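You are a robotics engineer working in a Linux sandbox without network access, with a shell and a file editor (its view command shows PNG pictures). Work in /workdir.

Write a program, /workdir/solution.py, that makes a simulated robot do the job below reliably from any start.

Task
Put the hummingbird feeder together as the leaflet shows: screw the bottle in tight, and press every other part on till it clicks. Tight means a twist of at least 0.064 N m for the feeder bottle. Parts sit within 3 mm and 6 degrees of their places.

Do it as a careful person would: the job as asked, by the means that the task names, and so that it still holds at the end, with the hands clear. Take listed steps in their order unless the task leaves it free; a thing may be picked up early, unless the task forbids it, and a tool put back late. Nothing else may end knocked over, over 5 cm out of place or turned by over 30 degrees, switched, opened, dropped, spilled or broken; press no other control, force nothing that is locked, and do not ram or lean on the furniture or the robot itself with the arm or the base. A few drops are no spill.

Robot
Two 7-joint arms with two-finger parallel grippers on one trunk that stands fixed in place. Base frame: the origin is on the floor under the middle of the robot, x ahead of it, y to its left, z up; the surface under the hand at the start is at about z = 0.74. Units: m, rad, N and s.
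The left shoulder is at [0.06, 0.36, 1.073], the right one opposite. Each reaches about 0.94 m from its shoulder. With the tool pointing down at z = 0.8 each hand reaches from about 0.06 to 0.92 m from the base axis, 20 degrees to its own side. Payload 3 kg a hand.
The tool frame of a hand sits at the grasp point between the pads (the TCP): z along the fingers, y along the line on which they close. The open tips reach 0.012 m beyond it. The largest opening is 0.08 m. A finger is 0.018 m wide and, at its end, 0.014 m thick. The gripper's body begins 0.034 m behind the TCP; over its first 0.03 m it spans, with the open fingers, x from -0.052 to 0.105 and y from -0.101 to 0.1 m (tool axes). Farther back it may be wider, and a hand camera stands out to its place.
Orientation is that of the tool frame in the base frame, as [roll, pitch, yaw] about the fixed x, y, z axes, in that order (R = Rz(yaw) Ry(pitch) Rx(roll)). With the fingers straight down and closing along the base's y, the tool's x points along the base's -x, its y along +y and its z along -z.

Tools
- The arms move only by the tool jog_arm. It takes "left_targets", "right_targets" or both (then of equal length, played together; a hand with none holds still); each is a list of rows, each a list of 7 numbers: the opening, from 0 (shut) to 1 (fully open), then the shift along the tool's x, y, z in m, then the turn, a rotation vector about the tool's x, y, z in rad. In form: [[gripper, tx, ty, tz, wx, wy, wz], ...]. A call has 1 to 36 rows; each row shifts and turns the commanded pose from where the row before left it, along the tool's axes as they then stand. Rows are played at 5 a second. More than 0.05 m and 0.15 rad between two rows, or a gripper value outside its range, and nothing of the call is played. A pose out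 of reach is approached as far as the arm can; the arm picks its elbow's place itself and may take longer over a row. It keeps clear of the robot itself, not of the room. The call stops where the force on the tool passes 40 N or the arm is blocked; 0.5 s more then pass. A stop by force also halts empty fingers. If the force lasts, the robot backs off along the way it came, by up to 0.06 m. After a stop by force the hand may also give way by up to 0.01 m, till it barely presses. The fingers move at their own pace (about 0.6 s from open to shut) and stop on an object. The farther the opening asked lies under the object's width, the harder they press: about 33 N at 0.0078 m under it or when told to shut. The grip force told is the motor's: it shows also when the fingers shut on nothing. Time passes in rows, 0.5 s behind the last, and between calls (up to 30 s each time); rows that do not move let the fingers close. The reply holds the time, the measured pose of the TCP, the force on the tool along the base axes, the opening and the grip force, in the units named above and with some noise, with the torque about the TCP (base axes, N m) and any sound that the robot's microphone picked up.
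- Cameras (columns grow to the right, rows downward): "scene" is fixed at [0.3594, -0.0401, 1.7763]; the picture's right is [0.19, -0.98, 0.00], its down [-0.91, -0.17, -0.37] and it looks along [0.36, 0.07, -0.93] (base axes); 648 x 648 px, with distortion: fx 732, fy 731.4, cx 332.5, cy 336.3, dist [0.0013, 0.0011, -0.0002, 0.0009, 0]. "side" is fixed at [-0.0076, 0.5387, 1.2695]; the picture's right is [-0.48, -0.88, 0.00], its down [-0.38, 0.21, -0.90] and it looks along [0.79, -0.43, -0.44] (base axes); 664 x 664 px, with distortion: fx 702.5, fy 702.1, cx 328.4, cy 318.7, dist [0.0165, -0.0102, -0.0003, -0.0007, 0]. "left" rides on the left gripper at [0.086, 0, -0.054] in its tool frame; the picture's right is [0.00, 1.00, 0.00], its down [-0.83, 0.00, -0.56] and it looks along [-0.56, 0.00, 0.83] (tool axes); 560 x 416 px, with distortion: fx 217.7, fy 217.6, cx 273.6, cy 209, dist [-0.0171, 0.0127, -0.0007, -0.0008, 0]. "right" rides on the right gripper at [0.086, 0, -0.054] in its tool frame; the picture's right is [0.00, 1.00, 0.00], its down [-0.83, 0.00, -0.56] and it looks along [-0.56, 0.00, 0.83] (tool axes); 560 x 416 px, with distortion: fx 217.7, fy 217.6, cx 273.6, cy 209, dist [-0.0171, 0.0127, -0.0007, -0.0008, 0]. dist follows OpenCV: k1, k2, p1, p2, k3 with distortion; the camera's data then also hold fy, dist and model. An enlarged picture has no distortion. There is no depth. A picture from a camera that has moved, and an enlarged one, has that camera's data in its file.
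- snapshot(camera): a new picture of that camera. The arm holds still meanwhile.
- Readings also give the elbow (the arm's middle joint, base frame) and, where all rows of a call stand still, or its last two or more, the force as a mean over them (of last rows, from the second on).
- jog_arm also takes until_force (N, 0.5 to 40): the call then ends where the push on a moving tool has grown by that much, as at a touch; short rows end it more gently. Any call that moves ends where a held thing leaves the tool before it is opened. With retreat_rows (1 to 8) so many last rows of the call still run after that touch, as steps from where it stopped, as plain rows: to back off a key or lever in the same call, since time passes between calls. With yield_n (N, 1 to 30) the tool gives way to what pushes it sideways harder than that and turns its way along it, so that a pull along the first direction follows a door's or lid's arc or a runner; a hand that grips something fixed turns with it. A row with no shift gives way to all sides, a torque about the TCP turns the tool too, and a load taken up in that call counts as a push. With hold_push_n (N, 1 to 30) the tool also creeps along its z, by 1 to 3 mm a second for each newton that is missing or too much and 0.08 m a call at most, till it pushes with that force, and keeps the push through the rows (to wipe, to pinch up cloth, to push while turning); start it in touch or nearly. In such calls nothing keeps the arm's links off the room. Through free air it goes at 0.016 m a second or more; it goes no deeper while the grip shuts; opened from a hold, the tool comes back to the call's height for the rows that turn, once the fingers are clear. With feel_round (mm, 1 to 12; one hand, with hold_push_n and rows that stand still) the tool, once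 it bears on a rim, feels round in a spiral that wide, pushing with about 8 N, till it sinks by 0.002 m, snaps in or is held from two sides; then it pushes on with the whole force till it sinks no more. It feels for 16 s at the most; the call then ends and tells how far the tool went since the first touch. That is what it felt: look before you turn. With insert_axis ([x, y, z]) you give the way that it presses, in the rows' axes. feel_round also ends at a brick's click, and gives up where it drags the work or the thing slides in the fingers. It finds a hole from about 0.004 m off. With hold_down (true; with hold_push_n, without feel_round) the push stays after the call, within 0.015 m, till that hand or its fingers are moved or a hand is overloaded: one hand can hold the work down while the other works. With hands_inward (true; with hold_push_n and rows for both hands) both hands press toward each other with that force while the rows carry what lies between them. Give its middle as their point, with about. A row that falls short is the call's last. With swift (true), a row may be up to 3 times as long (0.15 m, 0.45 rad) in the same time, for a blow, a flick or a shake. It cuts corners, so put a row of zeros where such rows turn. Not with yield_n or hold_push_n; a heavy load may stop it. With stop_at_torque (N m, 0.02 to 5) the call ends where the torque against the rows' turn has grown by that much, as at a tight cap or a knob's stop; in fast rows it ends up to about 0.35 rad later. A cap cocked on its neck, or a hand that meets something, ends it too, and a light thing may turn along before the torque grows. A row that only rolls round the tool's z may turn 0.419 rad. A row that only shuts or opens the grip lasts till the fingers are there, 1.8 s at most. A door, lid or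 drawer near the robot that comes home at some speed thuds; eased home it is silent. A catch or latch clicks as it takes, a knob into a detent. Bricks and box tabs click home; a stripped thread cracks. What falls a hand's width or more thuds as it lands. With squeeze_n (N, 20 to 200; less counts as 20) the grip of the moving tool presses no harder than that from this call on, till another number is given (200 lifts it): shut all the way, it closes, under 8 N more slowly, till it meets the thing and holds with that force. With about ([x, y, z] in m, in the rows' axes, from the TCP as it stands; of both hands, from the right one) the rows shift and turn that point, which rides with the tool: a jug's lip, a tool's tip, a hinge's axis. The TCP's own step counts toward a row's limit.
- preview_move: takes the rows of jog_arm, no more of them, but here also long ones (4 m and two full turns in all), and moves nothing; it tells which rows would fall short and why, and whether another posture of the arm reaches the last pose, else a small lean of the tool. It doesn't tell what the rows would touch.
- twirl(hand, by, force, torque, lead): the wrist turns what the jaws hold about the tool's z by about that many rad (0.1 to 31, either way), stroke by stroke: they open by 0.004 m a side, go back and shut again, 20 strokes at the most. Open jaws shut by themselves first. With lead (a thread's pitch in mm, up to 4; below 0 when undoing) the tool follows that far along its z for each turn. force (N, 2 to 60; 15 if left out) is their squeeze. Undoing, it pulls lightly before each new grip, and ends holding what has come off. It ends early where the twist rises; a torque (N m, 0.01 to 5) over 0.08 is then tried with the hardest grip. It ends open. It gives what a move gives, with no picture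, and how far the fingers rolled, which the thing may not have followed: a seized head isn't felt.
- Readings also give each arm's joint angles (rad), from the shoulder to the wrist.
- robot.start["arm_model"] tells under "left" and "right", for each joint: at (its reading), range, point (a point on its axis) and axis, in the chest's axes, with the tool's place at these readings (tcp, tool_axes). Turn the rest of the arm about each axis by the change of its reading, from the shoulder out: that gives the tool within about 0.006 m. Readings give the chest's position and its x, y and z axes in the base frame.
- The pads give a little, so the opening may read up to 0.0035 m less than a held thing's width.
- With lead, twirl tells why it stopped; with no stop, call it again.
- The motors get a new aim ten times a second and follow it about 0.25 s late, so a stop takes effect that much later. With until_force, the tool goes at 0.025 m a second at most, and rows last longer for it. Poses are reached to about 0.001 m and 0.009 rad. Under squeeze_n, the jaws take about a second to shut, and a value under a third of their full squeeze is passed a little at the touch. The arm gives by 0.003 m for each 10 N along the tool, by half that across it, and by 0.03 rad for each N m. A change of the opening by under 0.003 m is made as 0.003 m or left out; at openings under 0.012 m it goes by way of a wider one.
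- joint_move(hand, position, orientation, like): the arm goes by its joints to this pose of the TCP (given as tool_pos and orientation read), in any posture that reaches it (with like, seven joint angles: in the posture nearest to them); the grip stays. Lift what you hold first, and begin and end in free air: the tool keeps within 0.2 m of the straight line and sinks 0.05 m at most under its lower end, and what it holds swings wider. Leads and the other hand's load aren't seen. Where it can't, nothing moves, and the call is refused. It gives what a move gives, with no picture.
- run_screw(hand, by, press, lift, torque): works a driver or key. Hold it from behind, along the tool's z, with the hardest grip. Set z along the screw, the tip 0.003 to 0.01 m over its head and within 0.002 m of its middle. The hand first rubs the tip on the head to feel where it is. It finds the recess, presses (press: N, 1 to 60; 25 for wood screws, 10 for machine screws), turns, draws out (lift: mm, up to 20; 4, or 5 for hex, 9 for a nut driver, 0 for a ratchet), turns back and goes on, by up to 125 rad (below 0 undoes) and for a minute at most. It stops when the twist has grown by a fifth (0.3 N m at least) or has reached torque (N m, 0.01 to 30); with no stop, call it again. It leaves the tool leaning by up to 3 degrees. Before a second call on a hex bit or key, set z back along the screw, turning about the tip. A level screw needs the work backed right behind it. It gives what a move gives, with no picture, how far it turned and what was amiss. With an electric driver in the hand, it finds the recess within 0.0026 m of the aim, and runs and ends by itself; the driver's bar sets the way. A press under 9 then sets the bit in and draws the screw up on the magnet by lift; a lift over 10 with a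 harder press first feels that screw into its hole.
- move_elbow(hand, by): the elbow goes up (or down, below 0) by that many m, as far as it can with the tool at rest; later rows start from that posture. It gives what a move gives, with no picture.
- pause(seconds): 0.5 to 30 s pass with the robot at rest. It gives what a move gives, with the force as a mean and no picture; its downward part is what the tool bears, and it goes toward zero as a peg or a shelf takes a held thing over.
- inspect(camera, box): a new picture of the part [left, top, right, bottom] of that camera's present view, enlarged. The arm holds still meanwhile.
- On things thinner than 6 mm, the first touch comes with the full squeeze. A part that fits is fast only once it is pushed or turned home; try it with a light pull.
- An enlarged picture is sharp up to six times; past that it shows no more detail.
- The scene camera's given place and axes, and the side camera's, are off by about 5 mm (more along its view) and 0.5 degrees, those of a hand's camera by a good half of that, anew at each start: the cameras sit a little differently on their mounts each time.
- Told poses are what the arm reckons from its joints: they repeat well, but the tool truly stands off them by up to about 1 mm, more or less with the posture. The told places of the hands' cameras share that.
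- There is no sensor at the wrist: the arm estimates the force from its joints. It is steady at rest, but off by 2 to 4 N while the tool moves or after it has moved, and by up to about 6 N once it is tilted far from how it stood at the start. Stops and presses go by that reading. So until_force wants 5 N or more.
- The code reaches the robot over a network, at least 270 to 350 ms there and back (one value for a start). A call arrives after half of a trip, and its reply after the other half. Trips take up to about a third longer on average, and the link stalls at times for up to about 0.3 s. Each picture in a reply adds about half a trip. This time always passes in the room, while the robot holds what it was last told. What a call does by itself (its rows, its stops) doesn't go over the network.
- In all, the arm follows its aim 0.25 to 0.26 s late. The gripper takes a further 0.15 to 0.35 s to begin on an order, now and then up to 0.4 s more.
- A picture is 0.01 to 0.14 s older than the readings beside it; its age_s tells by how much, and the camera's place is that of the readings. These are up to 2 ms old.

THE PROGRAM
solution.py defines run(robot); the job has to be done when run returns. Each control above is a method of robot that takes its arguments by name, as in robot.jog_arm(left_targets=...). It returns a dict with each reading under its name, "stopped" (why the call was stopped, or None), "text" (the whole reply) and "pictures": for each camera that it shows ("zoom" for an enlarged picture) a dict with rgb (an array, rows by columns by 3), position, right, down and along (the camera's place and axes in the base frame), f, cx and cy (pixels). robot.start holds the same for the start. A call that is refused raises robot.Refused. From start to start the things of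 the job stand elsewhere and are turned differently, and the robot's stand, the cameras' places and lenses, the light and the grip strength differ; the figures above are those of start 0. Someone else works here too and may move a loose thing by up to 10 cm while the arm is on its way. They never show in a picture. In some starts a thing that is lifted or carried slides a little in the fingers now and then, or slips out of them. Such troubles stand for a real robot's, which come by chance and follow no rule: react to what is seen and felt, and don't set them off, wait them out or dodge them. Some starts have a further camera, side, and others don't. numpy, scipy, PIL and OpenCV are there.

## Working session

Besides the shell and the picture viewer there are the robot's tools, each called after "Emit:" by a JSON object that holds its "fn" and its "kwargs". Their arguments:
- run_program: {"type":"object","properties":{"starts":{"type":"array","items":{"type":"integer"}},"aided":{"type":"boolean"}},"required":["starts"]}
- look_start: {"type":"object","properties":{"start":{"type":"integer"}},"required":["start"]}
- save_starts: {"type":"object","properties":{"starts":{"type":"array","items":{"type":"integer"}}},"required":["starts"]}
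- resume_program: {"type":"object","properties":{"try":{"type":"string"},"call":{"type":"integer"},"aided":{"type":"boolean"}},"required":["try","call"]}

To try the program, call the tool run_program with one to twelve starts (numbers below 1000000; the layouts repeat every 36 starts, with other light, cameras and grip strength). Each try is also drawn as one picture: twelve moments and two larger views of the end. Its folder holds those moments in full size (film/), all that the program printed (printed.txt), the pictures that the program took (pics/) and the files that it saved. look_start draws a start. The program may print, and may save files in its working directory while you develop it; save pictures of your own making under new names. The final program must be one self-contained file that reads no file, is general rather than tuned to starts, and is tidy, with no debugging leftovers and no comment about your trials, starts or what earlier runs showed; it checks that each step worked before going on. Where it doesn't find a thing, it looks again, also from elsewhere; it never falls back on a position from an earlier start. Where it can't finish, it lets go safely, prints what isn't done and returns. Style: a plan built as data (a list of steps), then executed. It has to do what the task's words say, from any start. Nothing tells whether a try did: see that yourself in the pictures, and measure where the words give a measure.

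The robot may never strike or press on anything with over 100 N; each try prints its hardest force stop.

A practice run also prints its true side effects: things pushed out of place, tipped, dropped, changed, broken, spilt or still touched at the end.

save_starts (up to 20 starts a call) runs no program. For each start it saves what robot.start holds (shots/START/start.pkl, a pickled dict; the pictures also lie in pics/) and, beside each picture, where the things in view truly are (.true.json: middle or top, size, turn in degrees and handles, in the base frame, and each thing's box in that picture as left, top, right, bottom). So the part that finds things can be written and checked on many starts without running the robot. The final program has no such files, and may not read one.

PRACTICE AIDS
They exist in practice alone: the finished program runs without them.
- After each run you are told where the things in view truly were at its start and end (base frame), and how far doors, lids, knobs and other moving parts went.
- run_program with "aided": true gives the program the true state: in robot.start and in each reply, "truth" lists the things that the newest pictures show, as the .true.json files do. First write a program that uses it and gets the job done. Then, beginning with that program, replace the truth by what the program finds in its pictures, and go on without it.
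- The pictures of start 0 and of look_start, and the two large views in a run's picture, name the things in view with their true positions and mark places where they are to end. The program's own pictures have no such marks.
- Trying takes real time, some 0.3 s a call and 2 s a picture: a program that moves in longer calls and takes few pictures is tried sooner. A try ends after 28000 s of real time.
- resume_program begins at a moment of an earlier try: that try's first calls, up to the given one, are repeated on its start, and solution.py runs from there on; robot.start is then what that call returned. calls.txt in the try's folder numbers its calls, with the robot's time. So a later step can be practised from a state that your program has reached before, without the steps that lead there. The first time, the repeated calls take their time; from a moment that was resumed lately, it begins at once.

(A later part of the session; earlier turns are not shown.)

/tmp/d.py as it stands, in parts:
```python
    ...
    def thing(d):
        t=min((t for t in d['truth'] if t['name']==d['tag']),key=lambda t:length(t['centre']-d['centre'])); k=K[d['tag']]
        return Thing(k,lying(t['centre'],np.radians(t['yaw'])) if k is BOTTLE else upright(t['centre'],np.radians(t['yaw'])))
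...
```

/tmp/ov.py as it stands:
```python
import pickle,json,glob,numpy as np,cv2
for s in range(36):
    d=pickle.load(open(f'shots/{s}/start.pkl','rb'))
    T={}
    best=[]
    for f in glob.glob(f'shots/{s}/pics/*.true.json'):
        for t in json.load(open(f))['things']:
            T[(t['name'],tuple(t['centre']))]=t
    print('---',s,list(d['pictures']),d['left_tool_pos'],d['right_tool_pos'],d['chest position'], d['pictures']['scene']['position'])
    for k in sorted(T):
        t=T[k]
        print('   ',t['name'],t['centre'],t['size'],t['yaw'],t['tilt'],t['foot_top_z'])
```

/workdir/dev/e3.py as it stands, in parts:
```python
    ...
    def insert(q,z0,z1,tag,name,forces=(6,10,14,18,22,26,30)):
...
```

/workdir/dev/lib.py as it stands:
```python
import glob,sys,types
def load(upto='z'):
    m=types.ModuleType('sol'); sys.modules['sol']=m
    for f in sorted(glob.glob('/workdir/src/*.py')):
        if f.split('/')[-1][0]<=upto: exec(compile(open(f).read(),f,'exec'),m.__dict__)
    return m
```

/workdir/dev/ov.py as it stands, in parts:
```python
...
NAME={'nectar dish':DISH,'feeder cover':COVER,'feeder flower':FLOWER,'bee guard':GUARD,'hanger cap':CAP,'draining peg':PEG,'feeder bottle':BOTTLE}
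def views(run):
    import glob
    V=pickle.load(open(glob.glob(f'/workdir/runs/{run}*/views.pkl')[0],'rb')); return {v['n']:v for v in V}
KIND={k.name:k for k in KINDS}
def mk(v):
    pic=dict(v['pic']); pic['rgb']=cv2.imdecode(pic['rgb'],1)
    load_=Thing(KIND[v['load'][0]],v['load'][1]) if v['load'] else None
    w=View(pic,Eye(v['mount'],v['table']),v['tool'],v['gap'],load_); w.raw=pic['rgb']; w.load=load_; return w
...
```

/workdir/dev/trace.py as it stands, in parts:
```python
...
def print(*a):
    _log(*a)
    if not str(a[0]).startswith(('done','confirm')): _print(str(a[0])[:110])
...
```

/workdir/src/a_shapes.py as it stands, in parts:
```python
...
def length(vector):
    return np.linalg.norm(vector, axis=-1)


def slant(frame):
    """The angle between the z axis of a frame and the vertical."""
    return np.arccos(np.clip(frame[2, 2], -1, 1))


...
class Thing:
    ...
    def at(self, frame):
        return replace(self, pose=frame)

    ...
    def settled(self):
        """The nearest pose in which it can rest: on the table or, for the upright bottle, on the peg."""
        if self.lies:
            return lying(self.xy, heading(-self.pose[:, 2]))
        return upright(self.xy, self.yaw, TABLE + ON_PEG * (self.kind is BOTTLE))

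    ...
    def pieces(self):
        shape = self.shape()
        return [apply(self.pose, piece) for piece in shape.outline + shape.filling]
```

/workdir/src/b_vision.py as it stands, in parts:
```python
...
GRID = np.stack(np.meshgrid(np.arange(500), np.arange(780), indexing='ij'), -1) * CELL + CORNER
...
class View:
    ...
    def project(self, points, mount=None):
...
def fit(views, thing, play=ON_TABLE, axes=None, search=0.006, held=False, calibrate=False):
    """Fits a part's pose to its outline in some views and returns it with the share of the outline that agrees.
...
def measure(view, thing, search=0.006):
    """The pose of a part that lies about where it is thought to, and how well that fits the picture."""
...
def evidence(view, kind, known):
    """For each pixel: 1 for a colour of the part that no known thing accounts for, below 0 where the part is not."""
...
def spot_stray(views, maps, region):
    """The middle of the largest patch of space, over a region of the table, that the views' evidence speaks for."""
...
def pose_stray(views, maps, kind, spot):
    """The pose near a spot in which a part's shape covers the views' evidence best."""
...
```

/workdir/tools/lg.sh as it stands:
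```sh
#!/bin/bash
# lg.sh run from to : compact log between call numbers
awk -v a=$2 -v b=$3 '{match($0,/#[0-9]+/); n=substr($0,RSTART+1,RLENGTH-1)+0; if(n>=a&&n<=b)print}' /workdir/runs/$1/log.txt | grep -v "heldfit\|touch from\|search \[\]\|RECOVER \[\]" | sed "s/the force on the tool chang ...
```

```bash
cd /workdir && for s in 2 23; do echo "== $s"; grep "INJECT\|tracked\|setback\|stray?\|done\|Error" runs/026_start$s/log.txt | sed 's/  */ /g' | cut -c1-150 | head -70; done
```

```text
== 2
[29s #14] done: find the parts
[170s #87] done: set the dish where both hands can work
[187s #97] INJECT far cover
[190s #99] setback (press the cover on): injected drop of the cover (far)
[213s #112] stray? cover [0.5737 0.0761] 1.00 -> [0.5338 0.0698 0.7669]
[240s #125] stray? cover [0.5338 0.0698] 0.85 -> [0.536 0.0531 0.7586]
[240s #125] tracked cover z 0.753 tilt 0 rests False 0.28 err=[ 5.8 -0.6] z=[0.732, 0.808] tilt=20
[272s #137] setback (press the cover on): the fingers met something on the way to the dish
[301s #153] stray? cover [0.5628 0.0714] 1.00 -> [0.5324 0.0674 0.7677]
[331s #168] stray? cover [0.5324 0.0674] 0.85 -> [0.5314 0.0499 0.7589]
[331s #168] tracked cover z 0.753 tilt 0 rests False 0.28 err=[ 6.7 -1.6] z=[0.73, 0.807] tilt=21
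[346s #171] setback (press the cover on): the fingers met something on the way to the cover
[367s #184] stray? cover [0.5567 0.0704] 1.00 -> [0.5308 0.0698 0.7685]
[398s #199] stray? cover [0.5308 0.0698] 0.85 -> [0.5312 0.0508 0.759 ]
[398s #199] tracked cover z 0.753 tilt 0 rests False 0.28 err=[ 6.6 -0.3] z=[0.73, 0.807] tilt=21
[411s #202] setback (press the cover on): the fingers met something on the way to the cover
[432s #215] stray? cover [0.5566 0.0707] 1.00 -> [0.5313 0.0696 0.7682]
[462s #230] stray? cover [0.5313 0.0696] 0.85 -> [0.5316 0.0484 0.7588]
[462s #230] tracked cover z 0.753 tilt 0 rests False 0.28 err=[ 7.2 -0.7] z=[0.73, 0.807] tilt=21
[656s #318] setback (press the cover on): no cover is in sight
[683s #334] stray? cover [0.6752 0.0066] 1.00 -> [0.5427 0.0338 0.7824]
[714s #349] stray? cover [0.5427 0.0338] 0.86 -> [0.5331 0.0531 0.7588]
[714s #349] tracked cover z 0.753 tilt 0 rests False 0.25 err=[6.9 0.7] z=[0.73, 0.807] tilt=21
[728s #352] setback (press the cover on): the fingers met something on the way to the cover
[750s #365] stray? cover [0.5579 0.0717] 1.00 -> [0.5309 0.0687 0.7686]
[780s #380] stray? cover [0.5309 0.0687] 0.85 -> [0.5324 0.0486 0.7591]
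[780s #380] tracked cover z 0.753 tilt 0 rests False 0.28 err=[ 6.7 -1.4] z=[0.73, 0.807] tilt=21
[794s #383] setback (press the cover on): the fingers met something on the way to the cover
[816s #396] stray? cover [0.5577 0.0696] 1.00 -> [0.5311 0.069 0.7681]
[846s #411] stray? cover [0.5311 0.069 ] 0.85 -> [0.5324 0.0477 0.759 ]
[846s #411] tracked cover z 0.753 tilt 0 rests False 0.29 err=[ 6.1 -1.7] z=[0.73, 0.807] tilt=21
[860s #414] setback (press the cover on): the fingers met something on the way to the cover
[882s #427] stray? cover [0.5581 0.0693] 1.00 -> [0.5316 0.069 0.768 ]
[912s #442] stray? cover [0.5316 0.069 ] 0.85 -> [0.5322 0.0483 0.7591]
[912s #442] tracked cover z 0.753 tilt 0 rests False 0.28 err=[ 6.3 -1. ] z=[0.73, 0.807] tilt=21
[984s #476] stray? cover [0.5583 0.07 ] 1.00 -> [0.8322 0.0429 0.8619]
[1019s #493] stray? cover [0.8322 0.0429] 0.94 -> [0.8961 0.0518 0.8395]
[1019s #493] tracked cover z 0.820 tilt 34 rests False 0.0 err=[335.8 453.8] z=[0.74, 0.807] tilt=17
[1215s #579] setback (press the cover on): no cover is in sight
[1242s #594] stray? cover [ 0.6808 -0.0294] 1.00 -> [0.8933 0.0204 0.8392]
[1274s #609] stray? cover [0.8933 0.0204] 0.92 -> [0.8956 0.0528 0.8342]
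[1274s #609] tracked cover z 0.819 tilt 34 rests False 0.0 err=[334.6 458.3] z=[0.74, 0.807] tilt=17
[1306s #619] setback (press the cover on): the fingers met something on the way to the dish
[1333s #635] stray? cover [0.9676 0.0653] 1.00 -> [0.8883 0.1408 0.8346]
[1367s #652] stray? cover [0.8883 0.1408] 0.92 -> [0.8885 0.1481 0.8214]
[1367s #652] tracked cover z 0.851 tilt 34 rests False 0.0 err=[325.4 602.3] z=[0.739, 0.808] tilt=17
[1397s #662] setback (press the cover on): the fingers met something on the way to the dish
[1425s #678] stray? cover [0.9604 0.2053] 1.00 -> [ 0.993 -0.0284 0.7473]
[1456s #693] stray? cover [ 0.993 -0.0284] 0.83 -> None
[1488s #708] stray? cover [0.8 0.07] 1.00 -> [0.8868 0.1318 0.8334]
[1522s #725] stray? cover [0.8868 0.1318] 0.92 -> [0.8938 0.0599 0.8515]
[1522s #725] tracked cover z 0.822 tilt 30 rests False 0.0 err=[317. 388.2] z=[0.739, 0.808] tilt=17
[1553s #735] setback (press the cover on): the fingers met something on the way to the dish
[1575s #748] stray? cover [ 0.954 -0.0118] 1.00 -> [0.9065 0.0061 0.8371]
[1610s #765] stray? cover [0.9065 0.0061] 0.92 -> [0.895 0.0526 0.8344]
[1610s #765] tracked cover z 0.818 tilt 34 rests False 0.0 err=[327. 470.8] z=[0.739, 0.808] tilt=17
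[1804s #849] setback (press the cover on): no cover is in sight
[1831s #864] stray? cover [ 0.6811 -0.029 ] 1.00 -> [0.8937 0.0205 0.8393]
[1867s #881] stray? cover [0.8937 0.0205] 0.92 -> [0.8954 0.0527 0.8344]
[1867s #881] tracked cover z 0.821 tilt 34 rests False 0.0 err=[324.3 470.9] z=[0.738, 0.809] tilt=17
[1898s #891] setback (press the cover on): the fingers met something on the way to the dish
[1926s #907] stray? cover [0.9673 0.0649] 1.00 -> [0.8886 0.1406 0.8344]
[1960s #924] stray? cover [0.8886 0.1406] 0.92 -> [0.8905 0.0669 0.8601]
[1960s #924] tracked cover z 0.830 tilt 34 rests False 0.0 err=[303.6 403. ] z=[0.738, 0.809] tilt=17
[1992s #934] setback (press the cover on): the fingers met something on the way to the dish
[2014s #947] stray? cover [ 0.9476 -0.005 ] 1.00 -> [0.9061 0.0087 0.8363]
[2049s #964] stray? cover [0.9061 0.0087] 0.92 -> [0.895 0.0529 0.8343]
[2049s #964] tracked cover z 0.819 tilt 34 rests False 0.0 err=[320.9 475.9] z=[0.738, 0.809] tilt=17
[2079s #974] setback (press the cover on): the fingers met something on the way to the dish
[2107s #990] stray? cover [0.9669 0.0669] 1.00 -> [0.8886 0.1411 0.8349]
== 23
[29s #14] done: find the parts
[67s #33] done: set the dish where both hands can work
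[125s #64] setback (press the cover on): the fingers did not close on the cover
[131s #69] setback (press the cover on): no way to grip the cover
[181s #95] INJECT far cover
[184s #97] setback (press the cover on): injected drop of the cover (far)
[218s #116] stray? cover [0.5996 0.0526] 1.00 -> [0.5598 0.0032 0.7717]
[245s #129] stray? cover [0.5598 0.0032] 0.85 -> [ 0.5608 -0.0022 0.7612]
[245s #129] tracked cover z 0.753 tilt 1 rests False 0.29 err=[4.7 2.8] z=[0.731, 0.816] tilt=17
[274s #141] setback (press the cover on): the fingers met something on the way to the dish
[302s #157] stray? cover [0.5807 0.0258] 1.00 -> [0.5607 0.0024 0.7711]
[330s #170] stray? cover [0.5607 0.0024] 0.85 -> [ 0.5625 -0.002 0.7607]
[330s #170] tracked cover z 0.753 tilt 0 rests False 0.29 err=[4.8 2.9] z=[0.731, 0.816] tilt=17
[363s #184] setback (press the cover on): the fingers met something on the way to the dish
[391s #200] stray? cover [0.5818 0.0269] 1.00 -> [0.5616 0.0028 0.7709]
[424s #217] stray? cover [0.5616 0.0028] 0.85 -> [ 0.563 -0.0011 0.7607]
[424s #217] tracked cover z 0.754 tilt 1 rests False 0.29 err=[4.8 3.1] z=[0.731, 0.816] tilt=17
[452s #229] setback (press the cover on): the fingers met something on the way to the dish
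[480s #245] stray? cover [0.5828 0.0281] 1.00 -> [0.5626 0.0045 0.7702]
[512s #262] stray? cover [0.5626 0.0045] 0.85 -> [0.5647 0.0003 0.7604]
[512s #262] tracked cover z 0.753 tilt 0 rests False 0.3 err=[3.9 3.1] z=[0.731, 0.816] tilt=17
[701s #350] setback (press the cover on): no cover is in sight
[729s #365] stray? cover [ 0.6816 -0.0363] 1.00 -> [ 0.5692 -0.0086 0.7685]
[765s #384] stray? cover [ 0.5692 -0.0086] 0.85 -> [ 0.5633 -0.0029 0.7586]
[765s #384] tracked cover z 0.755 tilt 2 rests False 0.33 err=[2.5 3.9] z=[0.731, 0.816] tilt=17
[795s #397] setback (press the cover on): the fingers met something on the way to the dish
[826s #415] stray? cover [0.5835 0.0319] 1.00 -> [0.5634 0.0062 0.7695]
[853s #428] stray? cover [0.5634 0.0062] 0.85 -> [0.5641 0.0022 0.76 ]
[853s #428] tracked cover z 0.753 tilt 1 rests False 0.29 err=[4.2 2.8] z=[0.731, 0.816] tilt=17
[883s #440] setback (press the cover on): the fingers met something on the way to the dish
[917s #460] stray? cover [0.5862 0.0308] 1.00 -> [0.5648 0.0056 0.7693]
[944s #473] stray? cover [0.5648 0.0056] 0.85 -> [0.5654 0.0019 0.7598]
[944s #473] tracked cover z 0.753 tilt 0 rests False 0.29 err=[3.9 3.2] z=[0.731, 0.817] tilt=17
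[975s #487] setback (press the cover on): the fingers met something on the way to the dish
[1003s #503] stray? cover [0.5869 0.0312] 1.00 -> [0.5673 0.005 0.7692]
[1030s #516] stray? cover [0.5673 0.005 ] 0.85 -> [0.5686 0.0009 0.7599]
[1030s #516] tracked cover z 0.753 tilt 1 rests False 0.28 err=[4.7 3. ] z=[0.731, 0.817] tilt=17
[1212s #600] setback (press the cover on): no cover is in sight
[1240s #615] stray? cover [ 0.6816 -0.0366] 1.00 -> [ 0.5749 -0.0088 0.7677]
[1273s #632] stray? cover [ 0.5749 -0.0088] 0.85 -> [ 0.5693 -0.0038 0.7583]
[1273s #632] tracked cover z 0.754 tilt 1 rests False 0.32 err=[1.9 4.2] z=[0.731, 0.817] tilt=17
[1303s #645] setback (press the cover on): the fingers met something on the way to the dish
[1334s #663] stray? cover [0.5879 0.0322] 1.00 -> [0.5711 0.0043 0.7689]
[1361s #676] stray? cover [0.5711 0.0043] 0.85 -> [0.5725 0.0004 0.76 ]
[1361s #676] tracked cover z 0.753 tilt 0 rests False 0.29 err=[4.1 3.5] z=[0.731, 0.817] tilt=17
[1390s #688] setback (press the cover on): the fingers met something on the way to the dish
[1425s #708] stray? cover [0.5911 0.0315] 1.00 -> [0.571 0.0042 0.7693]
[1452s #721] stray? cover [0.571 0.0042] 0.85 -> [0.5724 0.0005 0.7599]
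[1452s #721] tracked cover z 0.753 tilt 0 rests False 0.3 err=[3.7 3.1] z=[0.731, 0.817] tilt=17
[1484s #735] setback (press the cover on): the fingers met something on the way to the dish
[1512s #751] stray? cover [0.5907 0.0311] 1.00 -> [0.5718 0.004 0.7692]
[1547s #770] stray? cover [0.5718 0.004 ] 0.85 -> [0.5728 0.0006 0.7599]
[1547s #770] tracked cover z 0.753 tilt 0 rests False 0.3 err=[4.2 3.2] z=[0.731, 0.817] tilt=17
[1739s #860] setback (press the cover on): no cover is in sight
[1766s #875] stray? cover [ 0.682 -0.0367] 1.00 -> [ 0.5773 -0.0092 0.7672]
[1799s #892] stray? cover [ 0.5773 -0.0092] 0.85 -> [ 0.5729 -0.0044 0.7581]
[1799s #892] tracked cover z 0.754 tilt 1 rests False 0.32 err=[2. 3.9] z=[0.731, 0.817] tilt=17
[1828s #905] setback (press the cover on): the fingers met something on the way to the dish
[1859s #923] stray? cover [0.59 0.0319] 1.00 -> [0.5733 0.0029 0.7692]
[1886s #936] stray? cover [0.5733 0.0029] 0.85 -> [ 0.5746 -0.0006 0.7601]
[1886s #936] tracked cover z 0.754 tilt 1 rests False 0.3 err=[4.6 4.2] z=[0.731, 0.817] tilt=17
[1916s #948] setback (press the cover on): the fingers met something on the way to the dish
[1945s #964] stray? cover [0.5926 0.0312] 1.00 -> [0.5739 0.0029 0.7692]
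[1972s #977] stray? cover [0.5739 0.0029] 0.85 -> [ 0.575 -0.0008 0.7599]
[1972s #977] tracked cover z 0.753 tilt 1 rests False 0.3 err=[4.6 4.1] z=[0.731, 0.817] tilt=17
[2002s #989] setback (press the cover on): the fingers met something on the way to the dish
[2030s #1005] stray? cover [0.5926 0.0311] 1.00 -> [0.5741 0.0026 0.769 ]
[2066s #1024] stray? cover [0.5741 0.0026] 0.85 -> [ 0.5757 -0.0015 0.7599]
[2066s #1024] tracked cover z 0.753 tilt 0 rests False 0.3 err=[4.6 3.5] z=[0.731, 0.817] tilt=17
[2103s #1039] done: let go of everything
```

```bash
cd /workdir && cat > dev/t_stray.py <<'E'
import sys,time; sys.path.insert(0,'/workdir/dev')
from ov import *
np.set_printoptions(precision=1,suppress=True,linewidth=200)
def cases(run):
    V=views(run); ns=list(V)
    for i,n in enumerate(ns):
        s=V[n].get('stray')
        if s:
            known=[Thing(KIND[k],p,fitted=[Thing(KIND[a],b) for a,b in f]) for k,p,f in s['known']]
            yield n,s,[V[m] for m in ns[i+1-s['count']:i+1]],KIND[s['kind']],known
def true_of(vs,kind,xy):
    c=[t for v in vs for t in v['truth'] if NAME.get(t['name']) is kind]
    return min(c,key=lambda t:length(np.array(t['centre'][:2])-xy)) if c else None
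def show(ws,maps,thing,spot,S=2,R=110):
    a=[];b=[]
    for w,m in zip(ws,maps):
        im=cv2.resize(w.raw[...,::-1],None,fx=S,fy=S,interpolation=cv2.INTER_CUBIC); im=np.ascontiguousarray(im)
        if thing:
            for p in thing.pieces(): cv2.polylines(im,[cv2.convexHull(np.rint((w.project(p)+.5)*S-.5).astype(np.int32))],True,(255,0,255),1)
        e=cv2.cvtColor(cv2.resize(((m+1)*127).astype(np.uint8),None,fx=S,fy=S,interpolation=cv2.INTER_NEAREST),cv2.COLOR_GRAY2BGR)
        c=tuple(float(x) for x in w.project(spot)*S)
        a.append(cv2.getRectSubPix(im,(2*R*S,2*R*S),c)); b.append(cv2.getRectSubPix(e,(2*R*S,2*R*S),c))
    while len(a)<4: a.append(a[0]*0); b.append(b[0]*0)
    return np.hstack(a),np.hstack(b)
if __name__=='__main__':
    rows=[]
    for arg in sys.argv[1:]:
        run,_,sel=arg.partition(':'); sel=[int(x) for x in sel.split(',') if x]
        for n,s,vs,kind,known in cases(run):
            if (sel and n not in sel) or (not sel and s['reach']>0.1): continue
            ws=[mk(v) for v in vs]; maps=[evidence(w,kind,known) for w in ws]
            spot=spot_stray(ws,maps,(length(GRID-s['xy'])<s['reach'])&s['margin'],kind,known)
            if spot is None: print(run,n,kind.name,'none'); continue
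            t0=time.time(); f,q=pose_stray(ws,maps,kind,spot,known); th=Thing(kind,f); t=true_of(vs,kind,th.xy)
            sup=fit(ws,th.at(measure(ws[1],th.at(th.settled()))[0]))[1]
            print(run,n,kind.name,f'{time.time()-t0:.0f}s q {q:.2f} rest {sup:.2f} tilt {np.degrees(slant(f)):.0f}',*(('true',t['tilt'],(th.middle-t['centre'])*1e3) if t else ()))
            big=kind.radius>0.025
            rows.append([cv2.resize(x,(1280,320)) for x in show(ws,maps,th,th.middle,2 if big else 4,150 if big else 40)])
    if rows: cv2.imwrite('/tmp/ov.png',np.vstack([x for r in rows[:6] for x in (r if len(rows)<3 else r[:1])]))
E
python3 - <<'E'
import sys; sys.path.insert(0,'/workdir/dev')
from t_stray import *
rows=[]
for run,n0 in (('026_start2',125),('026_start23',129)):
    for n,s,vs,kind,known in cases(run):
        if n==n0:
            ws=[mk(v) for v in vs]; maps=[evidence(w,kind,known) for w in ws]; t=true_of(vs,kind,s['xy']); print(t)
            rows+=[cv2.resize(x,(1280,320)) for x in show(ws,maps,None,np.array(t['centre']),2,150)]
cv2.imwrite('/tmp/ov.png',np.vstack(rows))
E
tools/lg.sh 026_start23 34 90 150 | head -20
```

```text
{'name': 'feeder cover', 'centre': [0.557, 0.072, 0.77], 'size': [0.148, 0.148, 0.025], 'yaw': 1.0, 'tilt': 20, 'foot_top_z': [0.732, 0.808]}
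{'name': 'feeder cover', 'centre': [0.576, 0.023, 0.774], 'size': [0.148, 0.148, 0.025], 'yaw': 99.0, 'tilt': 17, 'foot_top_z': [0.731, 0.816]}
#60] saw cover [0.855 0.3369] yaw -4.9 1.0 err=[0. 0.9] z=[0.74, 0.765] tilt=0
#64] setback (press the cover on): the fingers did not close on the cover
#66] pick left cover [0.855 0.3369]
#69] saw cover [0.9083 0.3355] yaw -0.6 1.0 err=[0.3 0.5] z=[0.74, 0.765] tilt=0
#69] setback (press the cover on): no way to grip the cover
#70] pick left cover [0.9083 0.3355]
#73] saw cover [0.9086 0.3354] yaw -0.5 1.0 err=[0.6 0.4] z=[0.74, 0.765] tilt=0
#78] holds 0.0423 at [-11.9851 0.0487 26.7193] lean 46 spin -1.80
#81] jog left {uf: 6} [0.7399, 0.2898, 0.7673] f [-0.8, -1.9, -0.8] tz 0.18 gap 0.0423 
#81] touched at [-0.1 -0.2 -0.2]
#83] put cover [0.7454 0.2994]
#83] pick left cover [0.7454 0.2994]
#88] saw cover [0.7453 0.3004] yaw 27.4 1.0 err=[0.3 0.4] z=[0.74, 0.765] tilt=0
```

View /tmp/ov.png

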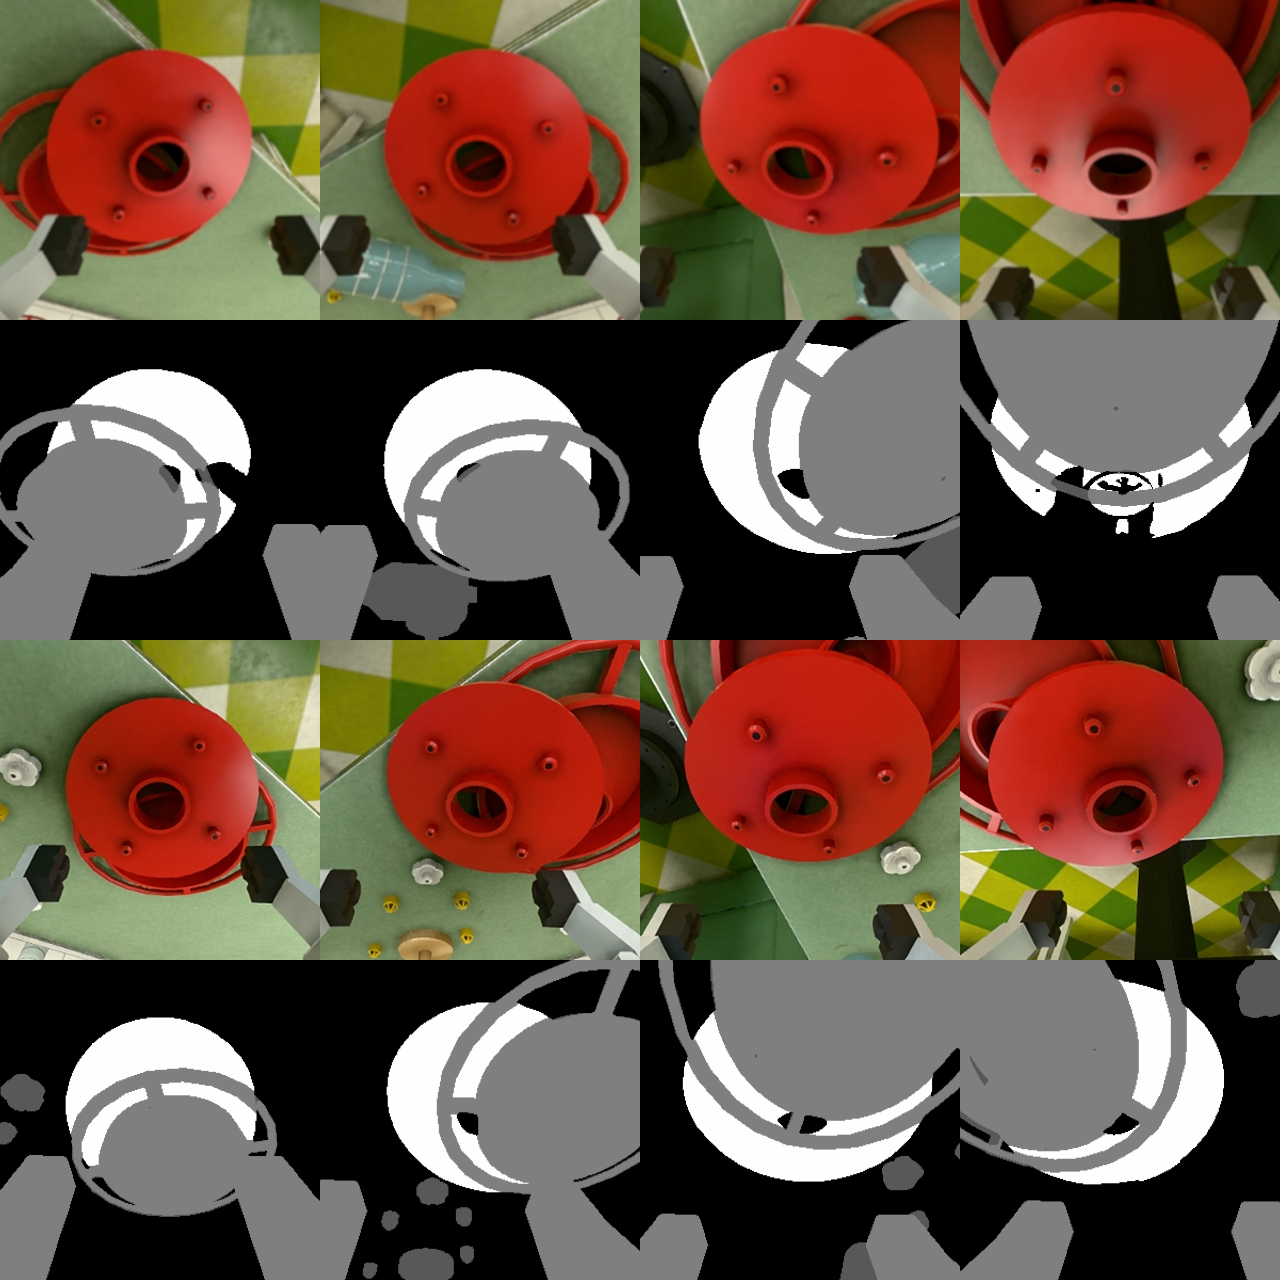

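```bash
cd /workdir; wc -l src/*.py; cat build.sh; cat src/a_shapes.py
```

```text
  207 src/a_shapes.py
  508 src/b_vision.py
  164 src/c_arm.py
  171 src/d_bench.py
  356 src/e_hands.py
  387 src/f_job.py
 1793 total
#!/bin/bash
cd /workdir; cat src/*.py > solution.py; [ "$1" = dev ] && cat dev/trace.py >> solution.py; python3 -m pyflakes solution.py 2>/dev/null; python3 -c "import solution"; wc -l solution.py
"""Puts the hummingbird feeder together in the leaflet's order.

The hand cameras find the parts by colour and measure them by their outlines. The job is a list of
steps (make_plan) that run() carries out one by one; a step that fails is tried again after a new look.
Poses are 4 x 4 matrices in the base frame, in metres.
"""
import re
from dataclasses import dataclass, field, replace

import cv2
import numpy as np
from scipy import ndimage
from scipy.optimize import differential_evolution
from scipy.spatial.distance import cdist
from scipy.spatial.transform import Rotation

TABLE = 0.74
QUARTER = np.pi / 2
UP = np.array([0.0, 0.0, 1.0])


class Setback(Exception):
    """Something did not go as meant; the step can be tried again. It may name a thing that got lost."""

    def __init__(self, message, lost=None):
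        super().__init__(message)
        self.lost = lost


# ---------------------------------------------------------------- geometry

def pose(place=(0, 0, 0), turn=(0, 0, 0)):
    matrix = np.eye(4)
    matrix[:3, :3] = Rotation.from_rotvec(turn).as_matrix()
    matrix[:3, 3] = place
    return matrix


def upright(xy, yaw=0.0, z=TABLE):
    return pose((xy[0], xy[1], z), (0, 0, yaw))


def shifted(frame, shift):
    return pose(shift) @ frame


def placed(frame, place):
    return shifted(frame, place - frame[:3, 3])


def at_height(frame, z):
    return shifted(frame, (z - frame[2, 3]) * UP)


def apply(frame, points):
    return np.asarray(points) @ frame[:3, :3].T + frame[:3, 3]


def heading(vector):
    return np.arctan2(vector[1], vector[0])


def length(vector):
    return np.linalg.norm(vector, axis=-1)


def slant(frame):
    """The angle between the z axis of a frame and the vertical."""
    return np.arccos(np.clip(frame[2, 2], -1, 1))


def wrap(angle, period=2 * np.pi):
    return (angle + period / 2) % period - period / 2


def polar(radius, angle, z=0.0):
    return np.array([radius * np.cos(angle), radius * np.sin(angle), z])


def lathe(profile, sides=48, at=(0, 0, 0)):
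    """The corners of a convex round body, from its (radius, height) pairs in mm."""
    angles = np.arange(sides) * 2 * np.pi / sides
    return np.array([polar(r, a, z) + at for r, z in profile for a in angles]) / 1000


def box(xs, ys, zs):
    return np.array([(x, y, z) for x in xs for y in ys for z in zs], float)


def hoop(radius, tube, z, sides):
    ball = [(tube * np.cos(a), tube * np.sin(a)) for a in np.radians([-75, -45, -15, 15, 45, 75])]
    knots = [lathe(ball, 12, polar(radius, k * 2 * np.pi / sides, z)) for k in range(sides)]
    return [np.vstack((knots[k - 1], knots[k])) for k in range(sides)]


# ---------------------------------------------------------------- the parts

@dataclass(frozen=True, eq=False)
class Kind:
    """A kind of part as convex pieces. Its frame has z along its axis, from its foot."""
    name: str
    count: int
    colour: str
    radius: float       # of its footprint
    height: float
    waist: float        # its width where it is gripped
    ledge: float        # how far over its foot the fingertips stay
    fold: int           # how often its look repeats round its axis
    outline: tuple      # pieces whose edges show
    filling: tuple = ()  # pieces that only hide edges

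    @property
    def period(self):
        return 2 * np.pi / self.fold


SEAT_RADIUS = 0.0505    # of the circle on which the cover's four pegs stand
PEG_HOLES = 0.0195      # their height over the cover's foot
ON_PEG = 0.0143         # the height of the bottle's mouth when it stands on the draining peg

DISH = Kind('dish', 1, 'red', 0.101, 0.042, 0.036, 0.018, 4,
            (lathe([(67.8, 0), (70, 24.3)], 96), *hoop(97.06, 3.3, 12.35, 24),
             *(apply(pose(turn=(0, 0, (k + 0.5) * QUARTER)), box((66, 97), (-3.6, 3.6), (9.3, 15.3)) / 1000)
               for k in range(4))),
            (lathe([(18, 0), (18, 42)]),))
COVER = Kind('cover', 1, 'red', 0.074, 0.025, 0.044, 0.0125, 4,
             (lathe([(73.6, 0), (74, 10.25)], 96),),
             (lathe([(22, 0), (22, 25)]),
              *(lathe([(5, 0), (5, 20)], 12, polar(SEAT_RADIUS * 1000, k * QUARTER)) for k in range(4))))
FLOWER = Kind('flower', 4, 'white', 0.0165, 0.0185, 0.0316, 0.002, 5,
              (*(lathe([(8.71, 3), (8.71, 11.15)], 24, polar(7.82, k * 2 * np.pi / 5)) for k in range(5)),
               lathe([(5.58, 5), (5.58, 17.5), (4.3, 18.8)], 24)),
              (lathe([(9, 0), (9, 10)], 24),))
GUARD = Kind('bee guard', 4, 'yellow', 0.009, 0.0165, 0.018, 0.002, 6,
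             (lathe([(9, 0), (9, 9.2)]),),
             (lathe([(8.3, 9), (7, 13), (4, 15.8), (1, 16.7)], 24),))
CAP = Kind('hanger cap', 1, 'red', 0.019, 0.04, 0.0378, 0.003, 2,
           (lathe([(18.9, 0), (18.9, 17.3)]),),
           (lathe([(16, 17.3), (11, 22), (11, 35), (5, 41)], 24),))
PEG = Kind('draining peg', 1, 'tan', 0.04, 0.042, 0.019, 0.017, 1,
           (lathe([(39.9, 0), (39.9, 11.9), (37.5, 14.3)], 96), lathe([(9.5, 10), (9.5, 37.9), (7, 42)], 24)))
BOTTLE = Kind('bottle', 1, 'blue', 0.028, 0.153, 0.056, 0.115, 1,
              (lathe([(13.5, 0), (13.5, 32.8)]),
               lathe([(13.5, 32.8), (27.6, 54), (27.6, 136.5), (23.7, 140.4)]),
               lathe([(7.8, 140), (7.8, 152.5)], 24)))
KINDS = (DISH, COVER, FLOWER, GUARD, CAP, PEG, BOTTLE)


def tipped(kind, middle, foot, tilt, spin=0.0):
    """The pose of a part that is tilted about its middle, with its foot toward a heading."""
    return pose(middle, foot * UP) @ pose(turn=(0, -tilt, 0)) @ pose(-kind.height / 2 * UP, spin * UP)


def lying(xy, neck):
    return tipped(BOTTLE, (xy[0], xy[1], TABLE + BOTTLE.radius), neck, QUARTER)


@dataclass(eq=False)
class Thing:
    kind: Kind
    pose: np.ndarray
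    doubt: float = 0.001    # how far its place may be off
    sightings: int = 1
    fitted: list = field(default_factory=list)      # the parts on it, posed in its frame

    @property
    def middle(self):
        return apply(self.pose, (0, 0, self.kind.height / 2))

    @property
    def xy(self):
        return self.middle[:2]

    @property
    def yaw(self):
        return heading(self.pose[:, 0])

    @property
    def lies(self):
        return self.kind is BOTTLE and slant(self.pose) > 0.8

    def at(self, frame):
        return replace(self, pose=frame)

    def moved(self, frame):
        return self.at(frame @ self.pose)

    def settled(self):
        """The nearest pose in which it can rest: on the table or, for the upright bottle, on the peg."""
        if self.lies:
            return lying(self.xy, heading(-self.pose[:, 2]))
        return upright(self.xy, self.yaw, TABLE + ON_PEG * (self.kind is BOTTLE))

    def shape(self):
        """Its kind, together with the parts on it."""
        shape = replace(self.kind, outline=list(self.kind.outline), filling=list(self.kind.filling))
        for part in self.fitted:
            if part.kind is COVER:
                shape = replace(shape, waist=COVER.waist, ledge=part.pose[2, 3] + COVER.ledge)
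            edges = shape.outline if part.kind is COVER else shape.filling
            edges.extend(apply(part.pose, piece) for piece in part.kind.outline)
            shape.filling.extend(apply(part.pose, piece) for piece in part.kind.filling)
        return shape

    def pieces(self):
        shape = self.shape()
        return [apply(self.pose, piece) for piece in shape.outline + shape.filling]
```

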